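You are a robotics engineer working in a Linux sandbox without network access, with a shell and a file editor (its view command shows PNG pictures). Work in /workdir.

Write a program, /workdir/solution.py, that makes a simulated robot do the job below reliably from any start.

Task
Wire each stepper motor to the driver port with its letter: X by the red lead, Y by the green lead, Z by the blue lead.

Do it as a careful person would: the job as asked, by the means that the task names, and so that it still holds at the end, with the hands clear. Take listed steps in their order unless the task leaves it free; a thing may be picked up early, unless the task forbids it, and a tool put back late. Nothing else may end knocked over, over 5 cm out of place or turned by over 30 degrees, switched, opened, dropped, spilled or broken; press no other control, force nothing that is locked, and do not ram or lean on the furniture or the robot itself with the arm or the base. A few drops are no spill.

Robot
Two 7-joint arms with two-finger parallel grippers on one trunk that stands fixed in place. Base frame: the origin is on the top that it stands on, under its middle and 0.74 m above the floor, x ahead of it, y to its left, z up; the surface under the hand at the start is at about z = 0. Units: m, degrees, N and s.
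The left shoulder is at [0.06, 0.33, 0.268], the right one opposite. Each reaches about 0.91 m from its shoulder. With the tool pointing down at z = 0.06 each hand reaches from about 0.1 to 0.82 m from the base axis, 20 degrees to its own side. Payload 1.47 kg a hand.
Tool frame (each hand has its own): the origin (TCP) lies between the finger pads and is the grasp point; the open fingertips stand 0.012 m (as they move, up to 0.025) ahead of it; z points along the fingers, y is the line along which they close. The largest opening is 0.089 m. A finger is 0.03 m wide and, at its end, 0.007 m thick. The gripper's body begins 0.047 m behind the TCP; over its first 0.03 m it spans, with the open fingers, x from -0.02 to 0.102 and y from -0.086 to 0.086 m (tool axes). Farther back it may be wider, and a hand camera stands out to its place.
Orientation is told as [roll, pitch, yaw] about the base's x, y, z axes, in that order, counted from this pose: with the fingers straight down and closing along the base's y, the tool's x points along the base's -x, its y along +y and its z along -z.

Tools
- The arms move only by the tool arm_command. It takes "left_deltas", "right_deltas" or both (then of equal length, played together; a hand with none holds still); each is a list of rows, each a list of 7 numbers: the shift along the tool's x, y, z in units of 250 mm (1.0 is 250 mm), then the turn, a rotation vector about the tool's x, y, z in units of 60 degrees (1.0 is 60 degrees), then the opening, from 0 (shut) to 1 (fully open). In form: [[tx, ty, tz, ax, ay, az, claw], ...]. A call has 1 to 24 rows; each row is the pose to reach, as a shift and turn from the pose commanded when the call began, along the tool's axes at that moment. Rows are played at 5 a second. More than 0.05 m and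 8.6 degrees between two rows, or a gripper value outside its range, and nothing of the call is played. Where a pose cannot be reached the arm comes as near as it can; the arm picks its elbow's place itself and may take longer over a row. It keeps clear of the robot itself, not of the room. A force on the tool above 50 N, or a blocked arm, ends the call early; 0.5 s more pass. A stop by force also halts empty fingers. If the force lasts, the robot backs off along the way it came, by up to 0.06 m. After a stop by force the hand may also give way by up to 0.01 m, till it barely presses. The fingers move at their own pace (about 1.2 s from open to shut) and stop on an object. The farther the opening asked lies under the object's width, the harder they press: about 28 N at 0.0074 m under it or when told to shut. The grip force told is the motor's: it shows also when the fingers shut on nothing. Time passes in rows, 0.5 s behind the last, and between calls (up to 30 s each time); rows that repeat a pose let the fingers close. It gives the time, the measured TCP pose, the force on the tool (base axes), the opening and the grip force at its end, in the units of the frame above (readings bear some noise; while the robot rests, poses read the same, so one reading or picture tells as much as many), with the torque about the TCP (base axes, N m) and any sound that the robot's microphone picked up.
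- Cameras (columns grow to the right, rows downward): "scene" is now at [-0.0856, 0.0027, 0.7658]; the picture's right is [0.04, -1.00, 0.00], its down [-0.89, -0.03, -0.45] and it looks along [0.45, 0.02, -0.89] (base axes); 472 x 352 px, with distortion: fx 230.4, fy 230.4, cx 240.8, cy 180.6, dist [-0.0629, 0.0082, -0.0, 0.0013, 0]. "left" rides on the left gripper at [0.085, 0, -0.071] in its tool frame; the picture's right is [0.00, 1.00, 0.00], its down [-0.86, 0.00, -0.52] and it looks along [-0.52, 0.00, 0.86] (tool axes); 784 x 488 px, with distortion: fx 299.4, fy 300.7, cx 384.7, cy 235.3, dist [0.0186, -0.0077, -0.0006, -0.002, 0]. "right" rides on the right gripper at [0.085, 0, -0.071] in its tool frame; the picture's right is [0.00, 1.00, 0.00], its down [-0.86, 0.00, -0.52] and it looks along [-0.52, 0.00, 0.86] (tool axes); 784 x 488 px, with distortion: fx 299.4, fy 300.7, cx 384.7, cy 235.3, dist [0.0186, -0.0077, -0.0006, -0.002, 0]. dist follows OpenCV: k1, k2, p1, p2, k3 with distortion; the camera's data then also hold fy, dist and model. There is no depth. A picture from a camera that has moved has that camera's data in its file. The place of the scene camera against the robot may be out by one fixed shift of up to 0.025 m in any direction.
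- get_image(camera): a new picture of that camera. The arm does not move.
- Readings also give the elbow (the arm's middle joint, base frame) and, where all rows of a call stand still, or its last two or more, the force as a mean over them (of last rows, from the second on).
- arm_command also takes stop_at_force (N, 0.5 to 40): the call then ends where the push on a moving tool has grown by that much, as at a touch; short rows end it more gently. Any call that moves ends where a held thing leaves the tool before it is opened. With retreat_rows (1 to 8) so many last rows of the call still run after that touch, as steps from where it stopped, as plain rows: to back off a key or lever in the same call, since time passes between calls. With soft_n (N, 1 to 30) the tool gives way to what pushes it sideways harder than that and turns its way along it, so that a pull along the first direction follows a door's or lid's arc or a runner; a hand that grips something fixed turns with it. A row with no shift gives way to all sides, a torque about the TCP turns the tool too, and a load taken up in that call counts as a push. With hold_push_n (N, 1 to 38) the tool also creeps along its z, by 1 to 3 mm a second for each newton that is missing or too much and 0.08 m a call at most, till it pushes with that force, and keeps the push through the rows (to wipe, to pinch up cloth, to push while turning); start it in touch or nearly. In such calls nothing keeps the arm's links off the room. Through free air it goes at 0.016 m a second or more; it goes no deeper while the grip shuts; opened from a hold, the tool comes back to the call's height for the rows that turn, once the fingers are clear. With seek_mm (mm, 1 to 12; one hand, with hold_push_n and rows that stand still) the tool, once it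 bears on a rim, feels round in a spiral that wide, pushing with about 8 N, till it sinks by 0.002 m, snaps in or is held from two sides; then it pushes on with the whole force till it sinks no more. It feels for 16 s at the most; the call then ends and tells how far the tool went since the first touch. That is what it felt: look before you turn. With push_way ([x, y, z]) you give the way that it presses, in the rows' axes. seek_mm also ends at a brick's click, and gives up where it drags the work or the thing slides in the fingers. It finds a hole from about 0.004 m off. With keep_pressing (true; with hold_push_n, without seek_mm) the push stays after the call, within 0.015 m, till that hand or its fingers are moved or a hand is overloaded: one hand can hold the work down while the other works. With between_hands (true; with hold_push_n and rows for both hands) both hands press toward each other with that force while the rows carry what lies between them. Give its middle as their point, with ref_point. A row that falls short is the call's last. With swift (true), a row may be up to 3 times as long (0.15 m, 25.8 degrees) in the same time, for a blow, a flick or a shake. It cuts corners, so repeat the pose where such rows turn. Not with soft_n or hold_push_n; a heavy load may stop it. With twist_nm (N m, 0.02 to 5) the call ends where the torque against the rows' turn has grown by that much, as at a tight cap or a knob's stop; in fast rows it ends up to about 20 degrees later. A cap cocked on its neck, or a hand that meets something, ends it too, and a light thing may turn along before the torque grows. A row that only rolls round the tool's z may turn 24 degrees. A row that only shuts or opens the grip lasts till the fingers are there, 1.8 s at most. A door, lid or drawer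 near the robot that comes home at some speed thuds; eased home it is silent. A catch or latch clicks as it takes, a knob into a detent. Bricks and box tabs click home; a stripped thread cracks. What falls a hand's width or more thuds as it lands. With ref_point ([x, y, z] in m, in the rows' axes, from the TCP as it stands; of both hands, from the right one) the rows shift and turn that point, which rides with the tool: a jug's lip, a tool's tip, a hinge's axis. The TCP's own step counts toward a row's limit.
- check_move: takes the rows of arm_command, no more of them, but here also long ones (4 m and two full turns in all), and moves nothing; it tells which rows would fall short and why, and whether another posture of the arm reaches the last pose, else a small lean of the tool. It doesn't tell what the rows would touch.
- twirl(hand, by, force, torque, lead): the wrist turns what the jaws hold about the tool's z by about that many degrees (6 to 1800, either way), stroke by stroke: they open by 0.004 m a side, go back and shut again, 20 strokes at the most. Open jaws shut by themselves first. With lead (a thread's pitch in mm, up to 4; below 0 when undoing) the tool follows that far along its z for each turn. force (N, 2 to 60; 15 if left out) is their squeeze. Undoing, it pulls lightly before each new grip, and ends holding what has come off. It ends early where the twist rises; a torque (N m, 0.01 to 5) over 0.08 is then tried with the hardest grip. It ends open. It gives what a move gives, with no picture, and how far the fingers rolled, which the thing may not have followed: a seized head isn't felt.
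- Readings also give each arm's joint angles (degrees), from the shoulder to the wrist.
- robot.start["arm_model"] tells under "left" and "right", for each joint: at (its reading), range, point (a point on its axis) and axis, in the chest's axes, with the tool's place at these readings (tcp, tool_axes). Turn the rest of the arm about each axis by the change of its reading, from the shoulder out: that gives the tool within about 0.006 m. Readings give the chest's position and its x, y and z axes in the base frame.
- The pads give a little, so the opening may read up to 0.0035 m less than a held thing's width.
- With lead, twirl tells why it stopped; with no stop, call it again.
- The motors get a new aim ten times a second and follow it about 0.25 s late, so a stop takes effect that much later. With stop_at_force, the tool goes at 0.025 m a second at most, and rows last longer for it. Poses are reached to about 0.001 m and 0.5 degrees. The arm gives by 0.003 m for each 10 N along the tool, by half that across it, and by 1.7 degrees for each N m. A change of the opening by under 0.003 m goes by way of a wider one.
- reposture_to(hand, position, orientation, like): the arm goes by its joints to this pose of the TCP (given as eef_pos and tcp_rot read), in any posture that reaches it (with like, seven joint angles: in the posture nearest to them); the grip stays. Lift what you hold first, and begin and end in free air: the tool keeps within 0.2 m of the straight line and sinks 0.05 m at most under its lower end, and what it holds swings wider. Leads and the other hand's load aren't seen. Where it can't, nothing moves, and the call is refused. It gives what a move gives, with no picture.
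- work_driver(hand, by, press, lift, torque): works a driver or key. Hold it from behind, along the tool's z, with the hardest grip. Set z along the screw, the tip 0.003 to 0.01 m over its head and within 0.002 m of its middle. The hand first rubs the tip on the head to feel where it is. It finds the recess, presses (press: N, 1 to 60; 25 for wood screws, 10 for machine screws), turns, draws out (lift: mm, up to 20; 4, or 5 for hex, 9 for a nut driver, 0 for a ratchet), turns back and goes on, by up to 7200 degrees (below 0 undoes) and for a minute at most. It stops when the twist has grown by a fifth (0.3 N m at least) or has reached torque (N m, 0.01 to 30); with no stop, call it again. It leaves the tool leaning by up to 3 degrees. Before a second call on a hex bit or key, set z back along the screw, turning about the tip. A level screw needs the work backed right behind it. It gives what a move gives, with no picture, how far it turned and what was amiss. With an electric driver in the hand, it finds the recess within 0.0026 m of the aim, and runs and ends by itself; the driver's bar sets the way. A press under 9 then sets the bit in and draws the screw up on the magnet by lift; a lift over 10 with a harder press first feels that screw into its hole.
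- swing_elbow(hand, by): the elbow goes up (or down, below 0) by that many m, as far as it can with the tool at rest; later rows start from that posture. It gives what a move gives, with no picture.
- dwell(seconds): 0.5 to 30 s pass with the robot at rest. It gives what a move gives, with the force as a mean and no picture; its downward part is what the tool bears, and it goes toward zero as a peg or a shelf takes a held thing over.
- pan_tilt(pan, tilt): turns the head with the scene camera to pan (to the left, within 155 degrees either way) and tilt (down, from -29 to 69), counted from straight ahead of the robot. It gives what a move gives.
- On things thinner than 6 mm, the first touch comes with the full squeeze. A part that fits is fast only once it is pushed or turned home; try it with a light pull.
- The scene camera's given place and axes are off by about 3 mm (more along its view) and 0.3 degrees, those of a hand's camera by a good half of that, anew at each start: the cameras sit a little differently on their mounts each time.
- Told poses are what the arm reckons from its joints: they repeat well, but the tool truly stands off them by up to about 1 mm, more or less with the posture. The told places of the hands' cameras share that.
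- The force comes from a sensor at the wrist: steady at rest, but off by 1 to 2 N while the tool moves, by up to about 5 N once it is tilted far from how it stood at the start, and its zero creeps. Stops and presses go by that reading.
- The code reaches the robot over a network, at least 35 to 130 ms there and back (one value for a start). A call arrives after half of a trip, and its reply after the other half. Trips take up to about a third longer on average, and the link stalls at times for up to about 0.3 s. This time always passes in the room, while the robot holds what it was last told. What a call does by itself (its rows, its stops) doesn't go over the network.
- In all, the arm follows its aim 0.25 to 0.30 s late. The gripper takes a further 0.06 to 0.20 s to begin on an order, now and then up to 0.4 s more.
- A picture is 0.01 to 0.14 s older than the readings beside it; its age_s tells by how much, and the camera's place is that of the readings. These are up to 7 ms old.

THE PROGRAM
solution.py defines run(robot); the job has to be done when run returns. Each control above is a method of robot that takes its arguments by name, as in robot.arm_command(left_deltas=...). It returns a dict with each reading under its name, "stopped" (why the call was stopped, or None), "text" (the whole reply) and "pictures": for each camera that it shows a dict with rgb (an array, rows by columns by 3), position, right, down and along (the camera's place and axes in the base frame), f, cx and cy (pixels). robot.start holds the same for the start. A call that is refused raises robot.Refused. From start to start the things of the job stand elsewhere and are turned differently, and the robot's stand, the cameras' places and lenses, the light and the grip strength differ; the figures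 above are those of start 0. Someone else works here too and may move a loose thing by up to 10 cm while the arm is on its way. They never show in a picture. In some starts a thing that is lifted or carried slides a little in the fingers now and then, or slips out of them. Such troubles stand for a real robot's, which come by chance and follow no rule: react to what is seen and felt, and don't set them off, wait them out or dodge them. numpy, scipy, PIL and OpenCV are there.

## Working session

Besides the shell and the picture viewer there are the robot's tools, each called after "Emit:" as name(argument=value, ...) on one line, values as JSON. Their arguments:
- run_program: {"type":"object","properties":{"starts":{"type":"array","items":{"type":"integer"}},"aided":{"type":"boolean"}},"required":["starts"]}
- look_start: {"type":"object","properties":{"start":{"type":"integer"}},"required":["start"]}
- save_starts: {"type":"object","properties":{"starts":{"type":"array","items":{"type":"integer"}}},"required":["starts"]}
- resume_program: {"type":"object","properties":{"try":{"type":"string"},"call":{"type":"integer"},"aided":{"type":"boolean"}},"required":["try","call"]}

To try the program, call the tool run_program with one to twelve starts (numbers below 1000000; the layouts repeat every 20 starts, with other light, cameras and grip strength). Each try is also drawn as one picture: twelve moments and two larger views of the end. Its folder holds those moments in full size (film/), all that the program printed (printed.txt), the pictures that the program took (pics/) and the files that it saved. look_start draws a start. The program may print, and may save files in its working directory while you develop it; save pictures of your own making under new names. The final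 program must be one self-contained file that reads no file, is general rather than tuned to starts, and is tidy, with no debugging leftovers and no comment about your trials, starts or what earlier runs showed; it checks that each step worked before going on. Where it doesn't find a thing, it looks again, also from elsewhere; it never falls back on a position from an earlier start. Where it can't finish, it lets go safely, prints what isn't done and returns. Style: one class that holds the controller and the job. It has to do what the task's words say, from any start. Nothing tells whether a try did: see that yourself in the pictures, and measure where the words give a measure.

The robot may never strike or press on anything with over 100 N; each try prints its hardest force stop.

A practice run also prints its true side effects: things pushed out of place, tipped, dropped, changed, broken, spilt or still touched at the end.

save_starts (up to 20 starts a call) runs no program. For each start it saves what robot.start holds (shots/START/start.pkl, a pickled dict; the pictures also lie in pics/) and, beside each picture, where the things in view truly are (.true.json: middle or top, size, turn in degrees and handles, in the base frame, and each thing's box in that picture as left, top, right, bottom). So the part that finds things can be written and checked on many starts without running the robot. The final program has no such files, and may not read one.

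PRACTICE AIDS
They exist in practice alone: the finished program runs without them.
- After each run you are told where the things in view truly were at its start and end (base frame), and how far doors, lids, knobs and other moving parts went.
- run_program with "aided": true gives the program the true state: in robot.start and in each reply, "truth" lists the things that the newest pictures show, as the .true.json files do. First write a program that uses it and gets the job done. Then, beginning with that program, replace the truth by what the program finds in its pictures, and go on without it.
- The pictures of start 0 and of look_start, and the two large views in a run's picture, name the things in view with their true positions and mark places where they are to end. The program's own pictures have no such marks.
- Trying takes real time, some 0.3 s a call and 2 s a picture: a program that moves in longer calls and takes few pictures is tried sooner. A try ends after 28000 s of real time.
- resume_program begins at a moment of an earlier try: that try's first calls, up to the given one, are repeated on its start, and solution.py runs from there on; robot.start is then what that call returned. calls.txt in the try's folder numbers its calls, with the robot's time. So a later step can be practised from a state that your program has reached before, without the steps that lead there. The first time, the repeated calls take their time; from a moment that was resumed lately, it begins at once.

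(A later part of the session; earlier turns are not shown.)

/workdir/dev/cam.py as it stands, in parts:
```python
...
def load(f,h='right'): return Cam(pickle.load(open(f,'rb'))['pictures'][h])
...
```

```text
move left [0.4555 0.17   0.2554] err [0.0001 0.001  0.0006] 0.1  F [0.1, -0.4, -0.2] gap 0.0888 [50.9, 20.0, -41.2, 91.4, 17.6, 104.5, -172.5] t 23.6 []
move left [0.3357 0.08   0.1704] err [ 0.0003 -0.0009 -0.0004] 0.1  F [-0.1, 0.0, -0.3] gap 0.0888 [63.7, 7.4, -32.6, 119.2, 19.2, 82.7, -157.0] t 26.0 []
move left [0.5029 0.302  0.0924] err [-0.0004  0.0001 -0.0004] 0.1  F [0.1, -0.4, -0.1] gap 0.0888 [-3.2, 29.7, 7.1, 99.4, -1.4, 82.2, -175.4] t 28.3 []
move left [0.4238 0.302  0.0986] err [-0.0005  0.0005 -0.0001] 0.6  F [-0.1, -0.1, -0.3] gap 0.0888 [-95.3, 39.1, 100.1, 145.3, -50.1, 55.0, -138.2] t 30.9 []
move left [0.4233 0.3025 0.2485] err [0.0002 0.0007 0.    ] 0.3  F [0.1, -0.1, -0.1] gap 0.0888 [-103.6, 45.8, 123.6, 132.0, -37.3, 79.8, -142.5] t 32.4 []

start 24: the program ran to its end; ended at 27 s after 26 calls; force stops 0; side effects: none; picture: runs/007_start24/film.png
truly, at the start (base frame, m): red motor lead middle [0.201, -0.167, 0.003]; red plug middle [0.326, -0.203, 0.007], turned -126.0 degrees; red plug middle [0.295, -0.245, 0.007], turned -126.0 degrees; green motor lead middle [0.387, 0.099, 0.003]; green plug middle [0.453, -0.009, 0.007], turned -160.0 degrees; green plug middle [0.404, -0.027, 0.007], turned -160.0 degrees; blue motor lead middle [0.269, 0.273, 0.003]; blue plug middle [0.374, 0.298, 0.007], turned -64.0 degrees; blue plug middle [0.397, 0.251, 0.007], turned -64.0 degrees; stepper driver unit middle [0.29, 0.065, 0.017], turned 90.0 degrees; dry box hood middle [0.235, -0.41, 0.1], turned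 165.0 degrees; humidity gauge middle [0.42, -0.415, 0.01], turned 90.0 degrees; motor test rig middle [0.189, 0.073, 0.036], turned 85.0 degrees; desiccant pod middle [0.415, -0.505, 0.009], turned 90.0 degrees
truly, at the end (base frame, m): red motor lead middle [0.201, -0.167, 0.003]; red plug middle [0.326, -0.203, 0.007], turned -126.0 degrees; red plug middle [0.295, -0.245, 0.007], turned -126.0 degrees; green motor lead middle [0.387, 0.099, 0.003]; green plug middle [0.453, -0.009, 0.007], turned -160.0 degrees; green plug middle [0.404, -0.027, 0.007], turned -160.0 degrees; blue motor lead middle [0.269, 0.273, 0.003]; blue plug middle [0.374, 0.298, 0.007], turned -64.0 degrees; blue plug middle [0.397, 0.251, 0.007], turned -64.0 degrees; dry box hood middle [0.235, -0.41, 0.1], turned 165.0 degrees; humidity gauge middle [0.42, -0.415, 0.01], turned 90.0 degrees; stepper driver unit middle [0.29, 0.065, 0.017], turned 90.0 degrees; desiccant pod middle [0.415, -0.505, 0.009], turned 90.0 degrees; motor test rig middle [0.189, 0.073, 0.036], turned 85.0 degrees
move left [0.4  0.42 0.33] err [-0.0007  0.0005 -0.0001] 0.2  F [0.0, 0.1, 0.4] gap 0.0888 [58.4, -47.3, -48.5, 121.7, -33.2, 93.2, -161.4] t 1.4 []
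move right [ 0.4555 -0.03    0.2554] err [ 0.0006 -0.0007  0.0005] 0.5  F [0.7, -0.4, 0.1] gap 0.0888 [54.0, 32.2, -35.9, 73.8, 28.4, 108.9, -160.1] t 2.8 []
move right [0.3357 0.08   0.1704] err [-0.0009  0.0012  0.0009] 0.3  F [0.8, 0.1, 0.4] gap 0.0888 [71.2, 27.8, -31.5, 93.9, 33.5, 89.1, -149.0] t 4.5 []
move right [0.3659 0.02   0.1004] err [ 0.0005  0.0001 -0.0006] 0.5  F [0.5, 0.3, 0.2] gap 0.0888 [67.5, 31.0, -33.4, 102.3, 34.0, 81.8, -160.1] t 5.8 []
move right [ 0.3919 -0.203   0.0924] err [0.0009 0.0001 0.0014] 0.4  F [0.4, 0.3, 0.2] gap 0.0888 [48.2, 16.4, -33.7, 122.7, 15.9, 75.1, -175.5] t 7.8 []
move right [ 0.3128 -0.203   0.0986] err [-0.0007  0.0005 -0.0006] 0.3  F [-0.1, -0.2, 0.0] gap 0.0888 [48.1, -26.6, -23.9, 164.2, -16.1, 41.3, -141.4] t 9.3 []
move right [ 0.5189 -0.009   0.0924] err [ 0.0004 -0.0004 -0.0011] 0.5  F [0.6, 0.0, 0.5] gap 0.0888 [40.7, 52.5, -21.1, 63.7, 28.1, 96.4, -161.4] t 11.7 []
move right [ 0.4398 -0.009   0.0986] err [ 0.0007 -0.0008  0.0006] 0.6  F [0.1, 0.3, 0.3] gap 0.0888 [68.0, 17.0, -29.1, 120.8, 12.1, 44.6, -148.3] t 13.2 []
move right [ 0.4405 -0.0098  0.2492] err [-0.0008  0.001  -0.0003] 0.3  F [0.1, 0.2, 0.1] gap 0.0888 [70.7, 5.4, -31.7, 107.9, 3.1, 67.7, -142.3] t 14.8 []
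move right [ 0.42 -0.36  0.33] err [-0.0015  0.0001  0.0005] 0.2  F [-0.1, -0.3, 0.2] gap 0.0888 [55.1, -36.2, -43.7, 121.6, -24.2, 86.4, -161.1] t 17.5 []
move left [0.4555 0.17   0.2554] err [ 0.0015  0.0002 -0.0001] 0.3  F [0.2, 0.4, -0.1] gap 0.0888 [143.7, -32.9, -110.5, 91.2, -12.7, 103.1, -142.7] t 19.8 []
move left [0.3357 0.08   0.1704] err [-0.0009 -0.0002 -0.0006] 0.3  F [0.0, 0.0, 0.2] gap 0.0888 [139.6, -23.3, -100.9, 120.5, -2.7, 78.8, -136.3] t 21.5 []
move left [0.4399 0.298  0.0924] err [ 0.001   0.0004 -0.001 ] 0.3  F [0.4, 0.0, 0.0] gap 0.0888 [130.1, -34.8, -119.9, 114.3, -22.7, 81.3, -156.0] t 23.6 []
move left [0.3608 0.298  0.0986] err [-0.0006 -0.0005  0.0012] 0.2  F [-0.3, 0.5, 0.3] gap 0.0888 [58.6, -33.3, -56.3, 158.5, -37.9, 48.1, -145.3] t 25.1 []
move left [0.3602 0.2975 0.2498] err [ 0.0006 -0.0001 -0.0001] 0.2  F [0.5, 0.0, 0.2] gap 0.0888 [55.8, -46.1, -38.6, 142.6, -27.3, 77.9, -146.9] t 26.6 []

start 25: the program ran to its end; ended at 29 s after 26 calls; force stops 0; side effects: none; picture: runs/007_start25/film.png
truly, at the start (base frame, m): red motor lead middle [0.237, -0.21, 0.003]; red plug middle [0.352, -0.157, 0.007], turned -77.0 degrees; red plug middle [0.364, -0.207, 0.007], turned -77.0 degrees; green motor lead middle [0.381, 0.027, 0.003]; green plug middle [0.441, -0.074, 0.007], turned -147.0 degrees; green plug middle [0.398, -0.102, 0.007], turned -147.0 degrees; blue motor lead middle [0.274, 0.246, 0.003]; blue plug middle [0.369, 0.262, 0.007], turned -58.0 degrees; blue plug middle [0.397, 0.218, 0.007], turned -58.0 degrees; stepper driver unit middle [0.304, 0.057, 0.017], turned 84.0 degrees; motor test rig middle [0.205, 0.054, 0.036], turned 91.0 degrees; dry box hood middle [0.235, -0.41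, 0.1], turned 165.0 degrees; humidity gauge middle [0.42, -0.415, 0.01], turned 90.0 degrees
truly, at the end (base frame, m): red motor lead middle [0.237, -0.21, 0.003]; red plug middle [0.352, -0.157, 0.007], turned -77.0 degrees; red plug middle [0.364, -0.207, 0.007], turned -77.0 degrees; green motor lead middle [0.381, 0.027, 0.003]; green plug middle [0.441, -0.074, 0.007], turned -147.0 degrees; green plug middle [0.398, -0.102, 0.007], turned -147.0 degrees; blue motor lead middle [0.274, 0.246, 0.003]; blue plug middle [0.369, 0.262, 0.007], turned -58.0 degrees; blue plug middle [0.397, 0.218, 0.007], turned -58.0 degrees; dry box hood middle [0.235, -0.41, 0.1], turned 165.0 degrees; stepper driver unit middle [0.304, 0.057, 0.017], turned 84.0 degrees; humidity gauge middle [0.42, -0.415, 0.01], turned 90.0 degrees; motor test rig middle [0.205, 0.054, 0.036], turned 91.0 degrees; desiccant pod middle [0.415, -0.505, 0.009], turned 90.0 degrees
move left [0.4  0.42 0.33] err [-0.0004  0.0007  0.0002] 0.2  F [-0.1, 0.4, 0.1] gap 0.0888 [50.3, -41.2, -45.5, 122.3, -27.9, 89.3, -166.9] t 2.0 []
move right [ 0.4555 -0.03    0.2554] err [-0.0002 -0.0005  0.0012] 0.3  F [-0.1, 0.0, -0.5] gap 0.0888 [46.9, 29.5, -25.0, 74.8, 24.1, 106.8, -156.9] t 4.2 []
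move right [0.3357 0.08   0.1704] err [-0.001  -0.0004 -0.0009] 0.2  F [0.2, -0.3, -0.7] gap 0.0888 [61.9, 25.8, -19.7, 94.5, 28.8, 86.7, -146.1] t 6.3 []
move right [0.3659 0.02   0.1004] err [0.0009 0.0013 0.0004] 0.1  F [-0.2, 0.0, -0.6] gap 0.0888 [56.9, 28.2, -20.2, 102.6, 27.9, 79.0, -155.6] t 8.4 []
move right [ 0.4179 -0.157   0.0924] err [-0.0003 -0.0007 -0.0002] 0.2  F [0.5, -0.6, -0.5] gap 0.0888 [47.3, 23.0, -30.0, 113.7, 20.1, 78.1, -173.6] t 10.1 []
move right [ 0.3388 -0.157   0.0986] err [ 0.0002  0.0002 -0.0002] 0.7  F [0.2, 0.0, 0.0] gap 0.0888 [55.2, -15.9, -24.3, 156.1, -11.1, 38.5, -139.8] t 11.6 []
move right [ 0.5069 -0.074   0.0924] err [-0.0001 -0.0007 -0.0014] 0.4  F [-0.1, -0.1, -0.5] gap 0.0888 [41.7, 43.9, -25.3, 80.1, 26.5, 91.2, -168.8] t 14.1 []
move right [ 0.4278 -0.074   0.0986] err [0.0008 0.0007 0.0001] 0.2  F [0.1, -0.4, -0.2] gap 0.0888 [66.3, 8.6, -31.7, 131.3, 6.8, 41.7, -150.2] t 16.4 []
move right [ 0.4286 -0.0733  0.2487] err [-0.0013 -0.0006  0.0008] 0.4  F [-0.3, -0.3, 0.4] gap 0.0888 [65.6, -6.0, -29.6, 119.2, -3.2, 65.7, -142.7] t 17.9 []
move right [ 0.42 -0.36  0.33] err [ 0.0002 -0.0003 -0.0002] 0.2  F [0.1, -0.7, 0.1] gap 0.0888 [54.2, -35.0, -43.5, 121.3, -23.2, 86.0, -161.8] t 20.1 []
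move left [0.4555 0.17   0.2554] err [ 0.0003 -0.0012 -0.0007] 0.1  F [-0.4, 0.3, -0.3] gap 0.0888 [59.3, 23.8, -52.5, 90.8, 21.5, 106.0, -176.0] t 22.1 []
move left [0.3357 0.08   0.1704] err [0.0001 0.0009 0.0008] 0.1  F [-0.5, 0.7, 0.1] gap 0.0888 [76.0, 8.6, -45.8, 119.1, 20.9, 83.7, -158.7] t 23.9 []
move left [0.4349 0.262  0.0924] err [0.0006 0.0002 0.0012] 0.2  F [-0.6, 0.6, 0.1] gap 0.0888 [12.0, 18.6, -4.4, 115.9, 5.3, 76.3, -175.4] t 25.8 []
move left [0.3558 0.262  0.0986] err [-0.001   0.0001 -0.0005] 0.3  F [-0.1, 0.4, -0.4] gap 0.0888 [14.3, -19.9, -1.3, 160.7, -1.0, 39.0, -166.1] t 27.3 []
move left [0.3548 0.2621 0.2481] err [ 0.0004 -0.0008 -0.0007] 0.2  F [0.0, 0.3, -0.4] gap 0.0888 [15.5, -34.2, -1.9, 144.4, -1.3, 69.7, -165.5] t 28.8 []

start 26: the program ran to its end; ended at 28 s after 26 calls; force stops 0; side effects: none; picture: runs/007_start26/film.png
truly, at the start (base frame, m): red motor lead middle [0.179, -0.205, 0.003]; red plug middle [0.303, -0.182, 0.007], turned -91.0 degrees; red plug middle [0.302, -0.234, 0.007], turned -91.0 degrees; green motor lead middle [0.459, 0.059, 0.003]; green plug middle [0.43, -0.065, 0.007], turned 155.0 degrees; green plug middle [0.383, -0.043, 0.007], turned 155.0 degrees; blue motor lead middle [0.293, 0.261, 0.003]; blue plug middle [0.413, 0.266, 0.007], turned -88.0 degrees; blue plug middle [0.415, 0.214, 0.007], turned -88.0 degrees; stepper driver unit middle [0.296, 0.065, 0.017], turned 89.0 degrees; dry box hood middle [0.235, -0.41, 0.1], turned 165.0 degrees; humidity gauge middle [0.42, -0.415, 0.01], turned 90.0 degrees; motor test rig middle [0.193, 0.065, 0.036], turned 85.0 degrees
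truly, at the end (base frame, m): red motor lead middle [0.179, -0.205, 0.003]; red plug middle [0.303, -0.182, 0.007], turned -91.0 degrees; red plug middle [0.302, -0.234, 0.007], turned -91.0 degrees; green motor lead middle [0.459, 0.059, 0.003]; green plug middle [0.43, -0.065, 0.007], turned 155.0 degrees; green plug middle [0.383, -0.043, 0.007], turned 155.0 degrees; blue motor lead middle [0.293, 0.261, 0.003]; blue plug middle [0.413, 0.266, 0.007], turned -88.0 degrees; blue plug middle [0.415, 0.214, 0.007], turned -88.0 degrees; dry box hood middle [0.235, -0.41, 0.1], turned 165.0 degrees; stepper driver unit middle [0.296, 0.065, 0.017], turned 89.0 degrees; humidity gauge middle [0.42, -0.415, 0.01], turned 90.0 degrees; desiccant pod middle [0.415, -0.505, 0.009], turned 90.0 degrees; motor test rig middle [0.193, 0.065, 0.036], turned 85.0 degrees
move left [0.4  0.42 0.33] err [ 0.0004 -0.0006  0.0003] 0.0  F [0.0, -0.2, 0.1] gap 0.0888 [58.9, -47.1, -48.7, 121.5, -33.5, 93.3, -161.0] t 2.4 []
move right [ 0.4555 -0.03    0.2554] err [-0.0005  0.0001 -0.0005] 0.3  F [-0.2, 1.0, 0.9] gap 0.0888 [47.6, 30.2, -25.9, 74.2, 24.4, 107.3, -157.3] t 4.0 []
move right [0.3357 0.08   0.1704] err [0.0003 0.0002 0.0012] 0.2  F [0.0, 1.2, 1.1] gap 0.0888 [63.2, 25.7, -21.3, 94.4, 29.2, 86.7, -146.3] t 5.7 []
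move right [0.3659 0.02   0.1004] err [-0.0001  0.0004 -0.0011] 0.4  F [-0.1, 1.0, 1.1] gap 0.0888 [59.5, 28.6, -23.4, 103.0, 29.5, 79.3, -157.1] t 6.9 []
move right [ 0.3689 -0.182   0.0924] err [-0.001  -0.0004  0.0007] 0.0  F [-0.1, 1.0, 1.1] gap 0.0888 [51.1, 13.0, -32.9, 126.8, 16.4, 73.3, -172.0] t 8.8 []
move right [ 0.2898 -0.182   0.0986] err [0.0002 0.0011 0.0003] 0.5  F [-0.1, -0.2, 0.2] gap 0.0888 [52.4, -28.3, -21.9, 165.3, -15.8, 42.4, -135.3] t 10.3 []
move right [ 0.4959 -0.065   0.0924] err [ 0.0004 -0.0014 -0.0011] 0.4  F [0.0, 1.1, 0.8] gap 0.0888 [43.0, 42.3, -25.0, 82.7, 26.7, 89.8, -168.3] t 12.3 []
move right [ 0.4168 -0.065   0.0986] err [0.0007 0.0001 0.001 ] 0.6  F [-0.1, -0.4, -0.2] gap 0.0888 [70.4, 7.9, -33.9, 132.1, 6.4, 41.6, -147.5] t 13.8 []
move right [ 0.4175 -0.0649  0.2496] err [-0.0007 -0.0005 -0.0004] 0.4  F [-0.1, -0.2, 0.5] gap 0.0888 [69.4, -6.9, -31.5, 119.9, -4.0, 65.7, -140.3] t 15.2 []
move right [ 0.42 -0.36  0.33] err [0.0017 0.002  0.0006] 0.2  F [0.2, -0.1, 0.0] gap 0.0888 [55.7, -35.2, -44.1, 120.9, -23.9, 86.4, -161.2] t 18.2 []
move left [0.4555 0.17   0.2554] err [ 0.0004 -0.0002 -0.0007] 0.1  F [0.5, -0.4, 0.5] gap 0.0888 [143.7, -32.3, -110.9, 91.7, -12.3, 102.7, -143.2] t 20.3 []
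move left [0.3357 0.08   0.1704] err [-0.0004  0.0009 -0.0001] 0.1  F [0.2, -0.1, 0.0] gap 0.0888 [139.2, -24.2, -100.6, 120.3, -3.2, 79.2, -135.9] t 22.8 []
move left [0.4789 0.266  0.0924] err [-0.0002  0.0002  0.0003] 0.3  F [0.3, -0.4, 0.4] gap 0.0888 [139.6, -41.2, -123.1, 103.9, -23.9, 85.1, -152.4] t 24.9 []
move left [0.3998 0.266  0.0986] err [ 0.0007 -0.0004 -0.0004] 0.7  F [0.4, -0.2, -0.2] gap 0.0888 [72.2, -22.5, -63.4, 151.2, -30.7, 43.1, -146.4] t 26.4 []
move left [0.4005 0.2656 0.2482] err [-0.0001  0.0004 -0.0001] 0.1  F [0.3, -0.1, 0.1] gap 0.0888 [65.0, -37.1, -44.7, 136.3, -26.2, 73.6, -145.4] t 27.9 []

start 28: the program ran to its end; ended at 27 s after 26 calls; force stops 0; side effects: none; picture: runs/007_start28/film.png
truly, at the start (base frame, m): red motor lead middle [0.261, -0.198, 0.003]; red plug middle [0.351, -0.109, 0.007], turned -57.0 degrees; red plug middle [0.379, -0.152, 0.007], turned -57.0 degrees; green motor lead middle [0.493, 0.203, 0.003]; green plug middle [0.464, 0.079, 0.007], turned 155.0 degrees; green plug middle [0.417, 0.101, 0.007], turned 155.0 degrees; blue motor lead middle [0.29, 0.292, 0.003]; blue plug middle [0.415, 0.312, 0.007], turned -93.0 degrees; blue plug middle [0.412, 0.26, 0.007], turned -93.0 degrees; stepper driver unit middle [0.29, 0.065, 0.017], turned 90.0 degrees; motor test rig middle [0.198, 0.047, 0.036], turned 88.0 degrees; dry box hood middle [0.235, -0.41, 0.1], turned 165.0 degrees
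truly, at the end (base frame, m): red motor lead middle [0.261, -0.198, 0.003]; red plug middle [0.351, -0.109, 0.007], turned -57.0 degrees; red plug middle [0.379, -0.152, 0.007], turned -57.0 degrees; green motor lead middle [0.493, 0.203, 0.003]; green plug middle [0.464, 0.079, 0.007], turned 155.0 degrees; green plug middle [0.417, 0.101, 0.007], turned 155.0 degrees; blue motor lead middle [0.29, 0.292, 0.003]; blue plug middle [0.415, 0.312, 0.007], turned -93.0 degrees; blue plug middle [0.412, 0.26, 0.007], turned -93.0 degrees; dry box hood middle [0.235, -0.41, 0.1], turned 165.0 degrees; humidity gauge middle [0.42, -0.415, 0.01], turned 90.0 degrees; desiccant pod middle [0.415, -0.505, 0.009], turned 90.0 degrees; stepper driver unit middle [0.29, 0.065, 0.017], turned 90.0 degrees; motor test rig middle [0.198, 0.047, 0.036], turned 88.0 degrees
move left [0.4  0.42 0.33] err [-0.0004  0.0004  0.0001] 0.1  F [0.1, -0.2, -0.1] gap 0.0888 [69.9, -57.1, -50.5, 120.1, -41.1, 101.0, -153.0] t 1.4 []
move right [ 0.4555 -0.03    0.2554] err [-0.0001  0.0002  0.0007] 0.3  F [-0.2, -0.4, 0.2] gap 0.0888 [37.2, 28.3, -10.8, 74.7, 18.8, 105.3, -153.4] t 2.8 []
move right [0.3357 0.08   0.1704] err [ 0.0005 -0.0001 -0.0008] 0.4  F [0.0, 0.2, -0.2] gap 0.0888 [48.6, 24.8, -3.4, 94.6, 22.9, 84.5, -141.6] t 4.5 []
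move right [0.3659 0.02   0.1004] err [-0.0003  0.0002  0.0001] 0.5  F [0.1, 0.2, -0.1] gap 0.0888 [45.9, 26.6, -7.4, 103.5, 23.1, 76.7, -152.2] t 6.0 []
move right [ 0.4169 -0.109   0.0924] err [0.0001 0.0004 0.0004] 0.1  F [-0.3, 0.3, -0.1] gap 0.0888 [37.6, 23.6, -14.1, 109.6, 17.8, 77.4, -165.3] t 7.6 []
move right [ 0.3378 -0.109   0.0986] err [ 0.      0.0001 -0.0002] 0.1  F [0.5, 0.2, -0.2] gap 0.0888 [47.4, -9.2, -9.0, 150.7, -2.5, 38.4, -139.6] t 9.1 []
move right [0.5299 0.079  0.0924] err [-0.0049 -0.0039  0.0011] 1.2  F [-0.2, 0.3, 0.0] gap 0.0888 [34.2, 74.8, -0.8, 20.8, 17.7, 109.1, -144.3] t 11.5 []
move right [0.4508 0.079  0.0986] err [-0.0005 -0.0003 -0.0007] 0.5  F [0.1, 0.1, -0.3] gap 0.0888 [47.5, 26.8, -1.4, 103.2, 1.0, 50.5, -134.3] t 13.3 []
move right [0.4503 0.0787 0.2479] err [-0.0001 -0.0004  0.0007] 0.2  F [-0.1, 0.0, 0.0] gap 0.0888 [45.9, 17.7, 0.4, 90.9, 0.1, 71.3, -133.7] t 15.0 []
move right [ 0.42 -0.36  0.33] err [-0.0006 -0.0002 -0.0002] 0.3  F [0.1, 0.1, 0.1] gap 0.0888 [28.1, -26.5, -25.9, 122.8, -11.3, 81.2, -173.7] t 18.2 []
move left [0.4555 0.17   0.2554] err [ 0.0004  0.     -0.0005] 0.3  F [0.7, -2.0, 0.0] gap 0.0888 [139.9, -40.2, -101.2, 91.2, -19.1, 104.8, -136.5] t 20.2 []
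move left [0.3357 0.08   0.1704] err [0.0003 0.0005 0.0001] 0.1  F [1.2, -1.9, -0.5] gap 0.0888 [136.4, -37.0, -93.8, 119.7, -14.0, 81.0, -125.8] t 21.9 []
move left [0.4809 0.312  0.0924] err [ 0.0008 -0.0007 -0.0005] 0.4  F [1.2, -1.7, -0.1] gap 0.0888 [129.5, -48.2, -114.5, 103.0, -32.8, 89.8, -151.1] t 24.2 []
move left [0.4018 0.312  0.0986] err [-0.0005 -0.0005  0.0002] 0.8  F [0.2, -0.2, -0.1] gap 0.0888 [74.1, -35.1, -72.4, 150.3, -45.4, 51.4, -143.0] t 25.7 []
move left [0.4013 0.3115 0.2488] err [ 0.0003  0.0014 -0.0002] 0.3  F [-0.2, 0.1, -0.1] gap 0.0888 [67.2, -45.3, -50.5, 135.9, -33.7, 78.8, -145.9] t 27.2 []

start 29: the program ran to its end; ended at 34 s after 26 calls; force stops 0; side effects: none; picture: runs/007_start29/film.png
truly, at the start (base frame, m): red motor lead middle [0.184, -0.237, 0.003]; red plug middle [0.311, -0.238, 0.007], turned -102.0 degrees; red plug middle [0.3, -0.289, 0.007], turned -102.0 degrees; green motor lead middle [0.483, 0.092, 0.003]; green plug middle [0.46, -0.033, 0.007], turned 158.0 degrees; green plug middle [0.412, -0.013, 0.007], turned 158.0 degrees; blue motor lead middle [0.333, 0.249, 0.003]; blue plug middle [0.437, 0.321, 0.007], turned -67.0 degrees; blue plug middle [0.457, 0.273, 0.007], turned -67.0 degrees; stepper driver unit middle [0.29, 0.064, 0.017], turned 87.0 degrees; humidity gauge middle [0.42, -0.415, 0.01], turned 90.0 degrees; dry box hood middle [0.235, -0.41, 0.1], turned 165.0 degrees; motor test rig middle [0.183, 0.066, 0.036], turned 93.0 degrees; desiccant pod middle [0.415, -0.505, 0.009], turned 90.0 degrees
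truly, at the end (base frame, m): red motor lead middle [0.184, -0.237, 0.003]; red plug middle [0.311, -0.238, 0.007], turned -102.0 degrees; red plug middle [0.3, -0.289, 0.007], turned -102.0 degrees; green motor lead middle [0.483, 0.092, 0.003]; green plug middle [0.46, -0.033, 0.007], turned 158.0 degrees; green plug middle [0.412, -0.013, 0.007], turned 158.0 degrees; blue motor lead middle [0.333, 0.249, 0.003]; blue plug middle [0.437, 0.321, 0.007], turned -67.0 degrees; blue plug middle [0.457, 0.273, 0.007], turned -67.0 degrees; dry box hood middle [0.235, -0.41, 0.1], turned 165.0 degrees; humidity gauge middle [0.42, -0.415, 0.01], turned 90.0 degrees; desiccant pod middle [0.415, -0.505, 0.009], turned 90.0 degrees; stepper driver unit middle [0.29, 0.064, 0.017], turned 87.0 degrees; motor test rig middle [0.183, 0.066, 0.036], turned 93.0 degrees
move left [0.4  0.42 0.33] err [-0.0002  0.0005  0.0003] 0.1  F [0.0, -0.2, 0.0] gap 0.0888 [51.2, -41.7, -45.9, 122.2, -28.4, 89.7, -166.2] t 2.1 []
move right [ 0.4555 -0.03    0.2554] err [-0.0002 -0.0004  0.0003] 0.2  F [0.4, -0.4, -0.1] gap 0.0888 [168.4, -43.9, -114.5, 75.3, -15.2, 104.0, -127.7] t 4.3 []
move right [0.3357 0.08   0.1704] err [ 0.001  -0.0009 -0.001 ] 0.3  F [0.0, -0.6, -0.3] gap 0.0888 [175.3, -44.9, -112.7, 95.6, -14.0, 81.5, -114.5] t 6.8 []
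move right [0.3659 0.02   0.1004] err [-0.0001  0.0004  0.0003] 0.3  F [0.0, -0.4, -0.4] gap 0.0888 [167.5, -48.4, -115.1, 103.5, -19.6, 75.9, -120.4] t 8.1 []
move right [ 0.3769 -0.238   0.0924] err [-0.0011  0.0008  0.0003] 0.2  F [0.3, -0.5, 0.0] gap 0.0888 [121.0, -33.3, -104.6, 127.9, -21.3, 75.8, -146.0] t 10.9 []
move right [ 0.2978 -0.238   0.0986] err [ 0.0002 -0.0001  0.0006] 0.1  F [-0.1, 0.0, 0.1] gap 0.0888 [64.4, -44.5, -49.8, 166.7, -41.6, 53.7, -128.1] t 12.4 []
move right [ 0.5259 -0.033   0.0924] err [-0.0005 -0.0002 -0.0012] 0.5  F [0.0, -0.3, -0.2] gap 0.0888 [175.4, -64.6, -121.1, 65.9, -29.9, 96.8, -132.6] t 15.8 []
move right [ 0.4468 -0.033   0.0986] err [ 0.0001 -0.0005 -0.0005] 0.2  F [-0.2, 0.5, 0.1] gap 0.0888 [152.3, -36.2, -108.8, 120.4, -43.1, 55.0, -112.2] t 17.3 []
move right [ 0.4469 -0.0335  0.2481] err [-0.0003  0.0002  0.0006] 0.2  F [0.1, -0.4, 0.2] gap 0.0888 [139.5, -28.5, -89.0, 109.0, -29.7, 73.7, -120.1] t 18.9 []
move right [ 0.42 -0.36  0.33] err [ 0.0002 -0.0001  0.0001] 0.4  F [-0.1, 0.3, 0.1] gap 0.0888 [81.5, -56.6, -51.9, 118.8, -42.0, 100.6, -143.3] t 21.5 []
move left [0.4555 0.17   0.2554] err [-0.0001  0.0007  0.0002] 0.3  F [0.9, -0.3, -0.2] gap 0.0888 [58.0, 23.1, -50.9, 90.8, 20.6, 105.9, -175.4] t 24.2 []
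move left [0.3357 0.08   0.1704] err [ 0.0005 -0.0004 -0.0006] 0.3  F [0.9, -0.1, -0.1] gap 0.0888 [74.1, 8.5, -43.7, 119.2, 20.8, 83.1, -158.5] t 26.7 []
move left [0.5029 0.321  0.0924] err [0.0006 0.0001 0.0009] 0.3  F [0.8, -0.2, -0.2] gap 0.0888 [-8.9, 29.8, 11.6, 99.4, -4.4, 82.3, -175.3] t 29.3 []
move left [0.4238 0.321  0.0986] err [-0.0007 -0.001  -0.0001] 0.3  F [0.2, 0.0, -0.2] gap 0.0888 [-98.3, 39.8, 100.1, 145.4, -50.0, 55.2, -141.5] t 32.0 []
move left [0.4231 0.32   0.2485] err [0.0008 0.     0.0002] 0.3  F [0.0, -0.4, -0.1] gap 0.0888 [-105.9, 46.1, 123.5, 131.9, -37.4, 80.2, -144.8] t 33.5 []

start 32: the program ran to its end; ended at 31 s after 26 calls; force stops 0; side effects: none; picture: runs/007_start32/film.png
truly, at the start (base frame, m): red motor lead middle [0.223, -0.198, 0.003]; red plug middle [0.344, -0.16, 0.007], turned -84.0 degrees; red plug middle [0.349, -0.212, 0.007], turned -84.0 degrees; green motor lead middle [0.416, 0.162, 0.003]; green plug middle [0.444, 0.051, 0.007], turned -177.0 degrees; green plug middle [0.392, 0.049, 0.007], turned -177.0 degrees; blue motor lead middle [0.331, 0.302, 0.003]; blue plug middle [0.456, 0.278, 0.007], turned -112.0 degrees; blue plug middle [0.436, 0.23, 0.007], turned -113.0 degrees; stepper driver unit middle [0.304, 0.053, 0.017], turned 93.0 degrees; motor test rig middle [0.199, 0.048, 0.036], turned 92.0 degrees; humidity gauge middle [0.42, -0.415, 0.01], turned 90.0 degrees; dry box hood middle [0.235, -0.41, 0.1], turned 165.0 degrees
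truly, at the end (base frame, m): red motor lead middle [0.223, -0.198, 0.003]; red plug middle [0.344, -0.16, 0.007], turned -84.0 degrees; red plug middle [0.349, -0.212, 0.007], turned -84.0 degrees; green motor lead middle [0.416, 0.162, 0.003]; green plug middle [0.444, 0.051, 0.007], turned -177.0 degrees; green plug middle [0.392, 0.049, 0.007], turned -177.0 degrees; blue motor lead middle [0.331, 0.302, 0.003]; blue plug middle [0.456, 0.278, 0.007], turned -112.0 degrees; blue plug middle [0.436, 0.23, 0.007], turned -113.0 degrees; dry box hood middle [0.235, -0.41, 0.1], turned 165.0 degrees; humidity gauge middle [0.42, -0.415, 0.01], turned 90.0 degrees; stepper driver unit middle [0.304, 0.053, 0.017], turned 93.0 degrees; desiccant pod middle [0.415, -0.505, 0.009], turned 90.0 degrees; motor test rig middle [0.199, 0.048, 0.036], turned 92.0 degrees
move left [0.4  0.42 0.33] err [0.     0.0012 0.0005] 0.1  F [0.0, 0.1, 0.6] gap 0.0889 [41.9, -36.5, -41.4, 122.9, -23.1, 86.4, -171.9] t 1.6 []
move right [ 0.4555 -0.03    0.2554] err [-0.0001  0.      0.0003] 0.2  F [0.8, -0.1, 0.0] gap 0.0889 [24.9, 27.9, 6.2, 75.3, 12.9, 103.6, -149.0] t 3.2 []
move right [0.3357 0.08   0.1704] err [ 0.0003 -0.0005 -0.0006] 0.1  F [0.5, 0.0, 0.0] gap 0.0889 [35.1, 24.9, 12.8, 95.3, 17.2, 82.4, -137.8] t 5.1 []
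move right [0.3659 0.02   0.1004] err [-0.0005 -0.0001  0.0004] 0.2  F [0.6, 0.1, -0.1] gap 0.0889 [32.1, 26.6, 8.6, 104.0, 16.5, 74.7, -147.3] t 6.5 []
move right [ 0.4099 -0.16    0.0924] err [ 0.0001 -0.0005  0.0009] 0.2  F [0.6, -0.2, -0.1] gap 0.0889 [18.2, 18.5, 2.0, 116.4, 9.9, 74.6, -164.8] t 8.3 []
move right [ 0.3308 -0.16    0.0986] err [ 0.      0.0005 -0.0005] 0.2  F [0.2, -0.1, -0.5] gap 0.0889 [24.1, -16.1, 8.6, 157.3, 3.9, 38.8, -150.6] t 10.0 []
move right [0.5099 0.051  0.0924] err [-0.0009  0.0007  0.0006] 0.2  F [0.6, 0.0, -0.3] gap 0.0889 [28.7, 57.5, 9.6, 53.0, 9.4, 95.5, -145.6] t 12.2 []
move right [0.4308 0.051  0.0986] err [-0.0001 -0.0005 -0.0004] 0.2  F [0.2, 0.0, -0.1] gap 0.0889 [39.6, 20.8, 6.6, 112.7, -3.4, 46.6, -131.7] t 14.0 []
move right [0.4307 0.0505 0.2482] err [-0.0004 -0.0002  0.0001] 0.2  F [0.1, -0.1, 0.2] gap 0.0889 [38.0, 11.0, 8.6, 100.2, -1.9, 68.9, -132.8] t 15.6 []
move right [ 0.42 -0.36  0.33] err [ 0.0019  0.0002 -0.001 ] 0.3  F [0.5, -0.1, -0.2] gap 0.0889 [25.1, -24.8, -23.8, 122.1, -9.7, 81.2, -175.4] t 18.5 []
move left [0.4555 0.17   0.2554] err [0.0004 0.0013 0.0018] 0.1  F [0.3, 0.1, -0.9] gap 0.0889 [54.7, 21.5, -46.5, 90.9, 19.2, 105.4, -174.2] t 21.3 []
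move left [0.3357 0.08   0.1704] err [ 0.0002 -0.002  -0.0003] 0.1  F [0.5, 0.2, -0.2] gap 0.0889 [69.2, 8.0, -38.3, 119.0, 20.1, 83.0, -157.7] t 24.0 []
move left [0.5219 0.278  0.0924] err [-0.0012 -0.0005 -0.0005] 0.1  F [0.0, 0.3, -0.1] gap 0.0889 [3.9, 33.1, 1.4, 93.6, 2.0, 84.2, -175.5] t 27.2 []
move left [0.4428 0.278  0.0986] err [0.0006 0.0016 0.0003] 0.3  F [0.2, -0.1, 0.1] gap 0.0889 [5.1, -3.4, 2.5, 144.4, 0.0, 39.0, -172.2] t 29.6 []
move left [0.4434 0.2796 0.2489] err [-0.0001 -0.001  -0.0001] 0.1  F [-0.1, 0.1, -0.3] gap 0.0889 [5.8, -16.7, 1.6, 130.6, 0.5, 66.1, -172.6] t 31.4 []

start 34: the program ran to its end; ended at 28 s after 26 calls; force stops 0; side effects: none; picture: runs/007_start34/film.png
truly, at the start (base frame, m): red motor lead middle [0.275, -0.309, 0.003]; red plug middle [0.363, -0.22, 0.007], turned -53.0 degrees; red plug middle [0.394, -0.261, 0.007], turned -53.0 degrees; green motor lead middle [0.355, 0.032, 0.004]; green plug middle [0.375, -0.064, 0.007], turned -149.0 degrees; green plug middle [0.33, -0.091, 0.007], turned -149.0 degrees; blue motor lead middle [0.304, 0.266, 0.003]; blue plug middle [0.415, 0.299, 0.007], turned -69.0 degrees; blue plug middle [0.433, 0.25, 0.007], turned -69.0 degrees; stepper driver unit middle [0.302, 0.053, 0.017], turned 88.0 degrees; motor test rig middle [0.205, 0.055, 0.036], turned 89.0 degrees; dry box hood middle [0.235, -0.41, 0.1], turned 165.0 degrees; humidity gauge middle [0.42, -0.415, 0.01], turned 90.0 degrees; desiccant pod middle [0.415, -0.505, 0.009], turned 90.0 degrees
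truly, at the end (base frame, m): red motor lead middle [0.275, -0.309, 0.003]; red plug middle [0.363, -0.22, 0.007], turned -53.0 degrees; red plug middle [0.394, -0.261, 0.007], turned -53.0 degrees; green motor lead middle [0.355, 0.032, 0.004]; green plug middle [0.375, -0.064, 0.007], turned -149.0 degrees; green plug middle [0.33, -0.091, 0.007], turned -149.0 degrees; blue motor lead middle [0.304, 0.266, 0.003]; blue plug middle [0.415, 0.299, 0.007], turned -69.0 degrees; blue plug middle [0.433, 0.25, 0.007], turned -69.0 degrees; dry box hood middle [0.235, -0.41, 0.1], turned 165.0 degrees; humidity gauge middle [0.42, -0.415, 0.01], turned 90.0 degrees; desiccant pod middle [0.415, -0.505, 0.009], turned 90.0 degrees; stepper driver unit middle [0.302, 0.053, 0.017], turned 88.0 degrees; motor test rig middle [0.205, 0.055, 0.036], turned 89.0 degrees
move left [0.4  0.42 0.33] err [-0.0008  0.0007  0.0003] 0.2  F [-0.2, -0.1, 0.1] gap 0.0889 [45.9, -38.7, -43.4, 122.7, -25.3, 87.7, -169.5] t 2.0 []
move right [ 0.4555 -0.03    0.2554] err [0.0006 0.0004 0.0004] 0.4  F [0.3, 0.4, 0.7] gap 0.0889 [54.1, 32.2, -35.9, 73.8, 28.4, 108.7, -160.1] t 3.5 []
move right [0.3357 0.08   0.1704] err [-0.0004 -0.0003  0.001 ] 0.5  F [-0.1, 0.5, 0.3] gap 0.0889 [71.3, 27.9, -31.9, 93.9, 33.7, 89.3, -149.3] t 5.2 []
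move right [0.3659 0.02   0.1004] err [-0.0002  0.0001  0.    ] 0.2  F [0.0, 0.3, -0.2] gap 0.0889 [68.1, 30.8, -33.8, 102.6, 33.9, 81.7, -160.0] t 6.5 []
move right [ 0.4289 -0.22    0.0924] err [0.0003 0.0008 0.0004] 0.2  F [0.0, 0.3, -0.3] gap 0.0889 [31.1, 20.0, -19.6, 115.5, 12.3, 76.8, -175.3] t 8.6 []
move right [ 0.3498 -0.22    0.0986] err [0.     0.0003 0.0002] 0.2  F [-0.2, -0.4, 0.1] gap 0.0889 [34.8, -18.8, -14.8, 159.1, -7.8, 39.4, -153.3] t 10.1 []
move right [ 0.4409 -0.064   0.0924] err [-0.0004  0.0001  0.    ] 0.2  F [0.4, 0.4, 0.1] gap 0.0889 [37.0, 30.5, -10.7, 98.8, 19.0, 80.6, -161.9] t 11.9 []
move right [ 0.3618 -0.064   0.0986] err [-0.0005 -0.0004  0.0001] 0.3  F [-0.1, -0.2, 0.3] gap 0.0889 [50.3, -0.8, -9.0, 141.6, -0.1, 39.1, -138.3] t 13.4 []
move right [ 0.3613 -0.0644  0.2487] err [ 0.0004 -0.0005  0.0002] 0.2  F [0.5, -0.1, -0.1] gap 0.0889 [53.1, -13.9, -10.9, 127.7, -2.8, 66.1, -136.5] t 14.9 []
move right [ 0.42 -0.36  0.33] err [ 0.     -0.0002  0.    ] 0.3  F [0.1, 0.2, 0.2] gap 0.0889 [38.2, -28.4, -33.3, 121.9, -15.2, 82.8, -170.1] t 17.3 []
move left [0.4555 0.17   0.2554] err [ 0.     -0.0011 -0.0012] 0.1  F [0.8, -1.1, -0.9] gap 0.0889 [58.8, 23.4, -51.8, 91.0, 21.3, 105.8, -175.6] t 19.5 []
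move left [0.3357 0.08   0.1704] err [0.0004 0.0014 0.0009] 0.1  F [0.3, -1.4, -0.9] gap 0.0889 [75.2, 8.4, -45.0, 119.2, 20.6, 83.6, -158.4] t 21.2 []
move left [0.4809 0.299  0.0924] err [ 0.0005 -0.0005  0.0002] 0.1  F [0.6, -1.0, -0.7] gap 0.0889 [-2.8, 26.0, 7.0, 105.1, -0.9, 80.1, -175.4] t 23.5 []
move left [0.4018 0.299  0.0986] err [-0.0001 -0.0001 -0.    ] 0.4  F [0.2, 0.2, 0.0] gap 0.0889 [-98.2, 46.9, 103.3, 148.8, -55.4, 59.9, -133.7] t 26.2 []
move left [0.4017 0.2989 0.2486] err [ 0.0005  0.0007 -0.0002] 0.3  F [0.0, -0.1, -0.2] gap 0.0889 [-103.3, 51.3, 126.1, 134.8, -39.1, 83.4, -138.7] t 27.8 []

start 35: the program ran to its end; ended at 29 s after 26 calls; force stops 0; side effects: none; picture: runs/007_start35/film.png
truly, at the start (base frame, m): red motor lead middle [0.227, -0.167, 0.003]; red plug middle [0.356, -0.166, 0.007], turned -107.0 degrees; red plug middle [0.341, -0.216, 0.007], turned -107.0 degrees; green motor lead middle [0.378, 0.002, 0.003]; green plug middle [0.339, -0.102, 0.007], turned 165.0 degrees; green plug middle [0.289, -0.089, 0.007], turned 165.0 degrees; blue motor lead middle [0.271, 0.282, 0.003]; blue plug middle [0.383, 0.325, 0.007], turned -70.0 degrees; blue plug middle [0.401, 0.276, 0.007], turned -70.0 degrees; stepper driver unit middle [0.307, 0.051, 0.017], turned 83.0 degrees; motor test rig middle [0.202, 0.061, 0.036], turned 91.0 degrees; dry box hood middle [0.235, -0.41, 0.1], turned 165.0 degrees; humidity gauge middle [0.42, -0.415, 0.01], turned 90.0 degrees
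truly, at the end (base frame, m): red motor lead middle [0.227, -0.167, 0.003]; red plug middle [0.356, -0.166, 0.007], turned -107.0 degrees; red plug middle [0.341, -0.216, 0.007], turned -107.0 degrees; green motor lead middle [0.378, 0.002, 0.003]; green plug middle [0.339, -0.102, 0.007], turned 165.0 degrees; green plug middle [0.289, -0.089, 0.007], turned 165.0 degrees; blue motor lead middle [0.271, 0.282, 0.003]; blue plug middle [0.383, 0.325, 0.007], turned -70.0 degrees; blue plug middle [0.401, 0.276, 0.007], turned -70.0 degrees; dry box hood middle [0.235, -0.41, 0.1], turned 165.0 degrees; humidity gauge middle [0.42, -0.415, 0.01], turned 90.0 degrees; desiccant pod middle [0.415, -0.505, 0.009], turned 90.0 degrees; stepper driver unit middle [0.307, 0.051, 0.017], turned 83.0 degrees; motor test rig middle [0.202, 0.061, 0.036], turned 91.0 degrees; boxed gear set middle [0.365, 0.705, 0.018], turned 98.0 degrees
move left [0.4  0.42 0.33] err [-0.0001  0.0003 -0.0001] 0.1  F [-0.2, -0.4, 0.0] gap 0.0888 [40.5, -35.6, -40.5, 122.9, -22.2, 86.0, -172.7] t 2.0 []
move right [ 0.4555 -0.03    0.2554] err [-0.0004  0.     -0.0008] 0.3  F [0.3, 0.0, -0.2] gap 0.0888 [40.1, 28.8, -15.0, 74.6, 20.3, 105.8, -154.3] t 3.5 []
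move right [0.3357 0.08   0.1704] err [-0.      0.0004  0.001 ] 0.2  F [0.3, -0.2, 0.3] gap 0.0888 [51.9, 24.8, -7.4, 94.4, 24.5, 85.1, -143.0] t 5.3 []
move right [0.3659 0.02   0.1004] err [ 0.0005  0.0008 -0.0003] 0.3  F [0.3, 0.1, 0.1] gap 0.0888 [49.0, 26.8, -10.9, 103.5, 24.2, 76.8, -153.2] t 6.6 []
move right [ 0.4219 -0.166   0.0924] err [-0.0011  0.0002  0.0002] 0.3  F [0.3, -0.1, 0.1] gap 0.0888 [37.3, 21.0, -20.0, 114.2, 16.2, 76.7, -171.3] t 9.1 []
move right [ 0.3428 -0.166   0.0986] err [ 0.0001  0.0004 -0.0003] 0.3  F [0.3, 0.0, -0.1] gap 0.0888 [44.0, -14.8, -14.6, 155.8, -5.8, 38.9, -145.3] t 10.7 []
move right [ 0.4049 -0.102   0.0924] err [ 0.0005 -0.001   0.0007] 0.3  F [0.2, 0.0, 0.1] gap 0.0888 [44.1, 22.8, -19.7, 111.6, 19.8, 77.1, -165.8] t 12.9 []
move right [ 0.3258 -0.102   0.0986] err [-0.0011  0.0003 -0.0004] 0.1  F [0.1, 0.0, -0.2] gap 0.0888 [54.5, -10.4, -14.0, 151.7, -4.1, 38.4, -136.2] t 14.4 []
move right [ 0.3247 -0.1017  0.2482] err [ 0.0003 -0.0009 -0.0004] 0.4  F [0.1, 0.1, -0.4] gap 0.0888 [53.4, -25.0, -11.1, 137.4, -5.1, 67.0, -134.5] t 15.9 []
move right [ 0.42 -0.36  0.33] err [0.0003 0.0004 0.0009] 0.4  F [0.4, 0.0, -0.2] gap 0.0888 [43.2, -29.8, -36.7, 121.5, -17.3, 83.8, -167.5] t 18.3 []
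move left [0.4555 0.17   0.2554] err [ 0.     -0.0003  0.0004] 0.2  F [0.5, 0.6, 0.2] gap 0.0888 [53.1, 20.9, -43.9, 91.0, 18.4, 104.9, -173.1] t 20.3 []
move left [0.3357 0.08   0.1704] err [ 0.0008 -0.0001  0.0011] 0.3  F [0.4, 0.7, -0.1] gap 0.0888 [66.4, 7.5, -35.7, 119.1, 19.6, 83.1, -157.5] t 22.0 []
move left [0.4489 0.325  0.0924] err [ 0.     -0.0007  0.0001] 0.2  F [0.5, 0.0, 0.0] gap 0.0888 [-14.4, 20.8, 16.3, 113.8, -4.5, 77.1, -175.3] t 24.3 []
move left [0.3698 0.325  0.0986] err [-0.0003  0.     -0.0007] 0.2  F [0.0, 0.0, 0.1] gap 0.0888 [-111.7, 47.4, 109.9, 155.3, -53.7, 59.2, -139.0] t 26.9 []
move left [0.3695 0.325  0.2479] err [ 0.0003 -0.0001  0.0007] 0.3  F [-0.2, 0.1, -0.3] gap 0.0888 [-114.7, 53.8, 132.6, 140.2, -36.7, 84.3, -142.9] t 28.6 []

start 39: the program ran to its end; ended at 26 s after 26 calls; force stops 0; side effects: none; picture: runs/007_start39/film.png
truly, at the start (base frame, m): red motor lead middle [0.328, -0.203, 0.003]; red plug middle [0.437, -0.138, 0.007], turned -71.0 degrees; red plug middle [0.454, -0.187, 0.007], turned -71.0 degrees; green motor lead middle [0.35, 0.052, 0.003]; green plug middle [0.382, -0.062, 0.007], turned -163.0 degrees; green plug middle [0.332, -0.077, 0.007], turned -163.0 degrees; blue motor lead middle [0.315, 0.313, 0.003]; blue plug middle [0.427, 0.372, 0.007], turned -74.0 degrees; blue plug middle [0.441, 0.322, 0.007], turned -74.0 degrees; stepper driver unit middle [0.287, 0.05, 0.017], turned 84.0 degrees; dry box hood middle [0.235, -0.41, 0.1], turned 165.0 degrees; motor test rig middle [0.19, 0.065, 0.036], turned 90.0 degrees; humidity gauge middle [0.42, -0.415, 0.01], turned 90.0 degrees
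truly, at the end (base frame, m): red motor lead middle [0.328, -0.203, 0.003]; red plug middle [0.437, -0.138, 0.007], turned -71.0 degrees; red plug middle [0.454, -0.187, 0.007], turned -71.0 degrees; green motor lead middle [0.35, 0.052, 0.003]; green plug middle [0.382, -0.062, 0.007], turned -163.0 degrees; green plug middle [0.332, -0.077, 0.007], turned -163.0 degrees; blue motor lead middle [0.315, 0.313, 0.003]; blue plug middle [0.427, 0.372, 0.007], turned -74.0 degrees; blue plug middle [0.441, 0.322, 0.007], turned -74.0 degrees; dry box hood middle [0.235, -0.41, 0.1], turned 165.0 degrees; humidity gauge middle [0.42, -0.415, 0.01], turned 90.0 degrees; desiccant pod middle [0.415, -0.505, 0.009], turned 90.0 degrees; boxed gear set middle [0.365, 0.705, 0.018], turned 98.0 degrees; stepper driver unit middle [0.287, 0.05, 0.017], turned 84.0 degrees; motor test rig middle [0.19, 0.065, 0.036], turned 90.0 degrees
move left [0.4  0.42 0.33] err [ 0.0002  0.0003 -0.0003] 0.0  F [0.3, -0.5, 0.2] gap 0.0888 [56.7, -45.6, -48.0, 121.8, -32.1, 92.1, -162.6] t 2.0 []
move right [ 0.4555 -0.03    0.2554] err [ 0.     -0.0002  0.0003] 0.3  F [0.2, -0.3, 0.5] gap 0.0888 [45.9, 29.7, -23.5, 74.4, 23.6, 106.9, -157.0] t 3.5 []
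move right [0.3357 0.08   0.1704] err [ 0.0006  0.0008 -0.0005] 0.4  F [0.4, -0.3, 0.6] gap 0.0888 [60.9, 25.8, -18.5, 94.3, 28.5, 86.4, -145.4] t 5.2 []
move right [0.3659 0.02   0.1004] err [-0.0002 -0.0003 -0.0002] 0.2  F [0.0, 0.0, 0.6] gap 0.0888 [56.1, 27.7, -19.1, 103.3, 27.3, 78.3, -155.4] t 6.5 []
move right [ 0.5029 -0.138   0.0924] err [-0.0005  0.0003  0.0001] 0.2  F [0.1, 0.1, 0.2] gap 0.0888 [39.4, 38.0, -26.7, 89.9, 22.9, 87.4, -174.3] t 8.4 []
move right [ 0.4238 -0.138   0.0986] err [0.     0.0001 0.0008] 0.4  F [0.1, -0.1, 0.2] gap 0.0888 [59.0, 1.1, -31.0, 139.3, 0.5, 39.9, -152.1] t 9.9 []
move right [ 0.4479 -0.062   0.0924] err [0.     0.0001 0.0001] 0.2  F [0.3, -0.2, 0.5] gap 0.0888 [48.5, 34.1, -25.6, 96.1, 26.0, 84.0, -166.9] t 11.4 []
move right [ 0.3688 -0.062   0.0986] err [ 0.0001 -0.0008  0.0004] 0.3  F [0.0, -0.1, 0.0] gap 0.0888 [68.6, 0.5, -27.8, 140.1, 0.7, 39.4, -140.0] t 12.9 []
move right [ 0.3689 -0.0628  0.249 ] err [-0.0001  0.0006 -0.0007] 0.2  F [0.0, -0.1, 0.0] gap 0.0888 [70.8, -14.0, -27.5, 126.6, -7.2, 66.0, -132.9] t 14.4 []
move right [ 0.42 -0.36  0.33] err [ 0.0006 -0.0003  0.001 ] 0.2  F [-0.1, -0.2, -0.2] gap 0.0888 [54.9, -35.4, -43.9, 121.1, -23.7, 86.3, -161.4] t 16.7 []
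move left [0.4555 0.17   0.2554] err [ 0.     -0.0005  0.0003] 0.3  F [0.4, -0.2, 0.3] gap 0.0888 [58.4, 22.8, -51.0, 91.2, 20.7, 105.5, -175.5] t 18.8 []
move left [0.3357 0.08   0.1704] err [-0.0007  0.0002  0.0005] 0.4  F [0.0, -0.1, -0.2] gap 0.0888 [74.3, 8.7, -43.8, 118.9, 20.6, 83.8, -158.2] t 20.5 []
move left [0.4929 0.372  0.0924] err [ 0.0011 -0.0002  0.0001] 0.3  F [0.1, 0.0, -0.2] gap 0.0888 [-25.4, 30.3, 24.6, 101.4, -12.1, 82.4, -175.4] t 23.0 []
move left [0.4138 0.372  0.0986] err [-0.0012  0.     -0.0005] 0.4  F [0.0, -0.2, -0.1] gap 0.0888 [-124.8, 18.9, 116.5, 149.6, -26.0, 42.1, -167.3] t 24.7 []
move left [0.4126 0.372  0.2481] err [-0.0002  0.0002  0.    ] 0.4  F [0.3, 0.0, -0.1] gap 0.0888 [-130.0, 36.4, 132.9, 134.9, -26.7, 73.3, -162.6] t 26.2 []
```

```bash
cd /workdir; ls runs/007_start20; cat > dev/pk.py <<'E'
import sys,cv2,numpy as np,pickle
out=sys.argv[1]; cols=int(sys.argv[2]); k=float(sys.argv[3]); ims=[]
for f in sys.argv[4:]:
    r=pickle.load(open(f,'rb')); p=list(r['pictures'].values())[0]
    im=np.ascontiguousarray(cv2.resize(p['rgb'],None,fx=k,fy=k,interpolation=cv2.INTER_AREA)[:,:,::-1])
    cv2.putText(im,f[5:-4],(5,15),0,0.5,(0,255,255),1); ims.append(im)
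while len(ims)%cols: ims.append(ims[0]*0)
cv2.imwrite(out,np.vstack([np.hstack(ims[i:i+cols]) for i in range(0,len(ims),cols)]))
E
python3 dev/pk.py view/a.png 3 0.8 runs/007_start*/right_ports.pkl
```

```text
blue_0.pkl
blue_1.pkl
calls.txt
film
film.png
green_0.pkl
green_1.pkl
left_over.pkl
left_ports.pkl
pics
printed.txt
red_0.pkl
red_1.pkl
right_over.pkl
right_ports.pkl
right_ports2.pkl
solution.py
truth.pkl
```

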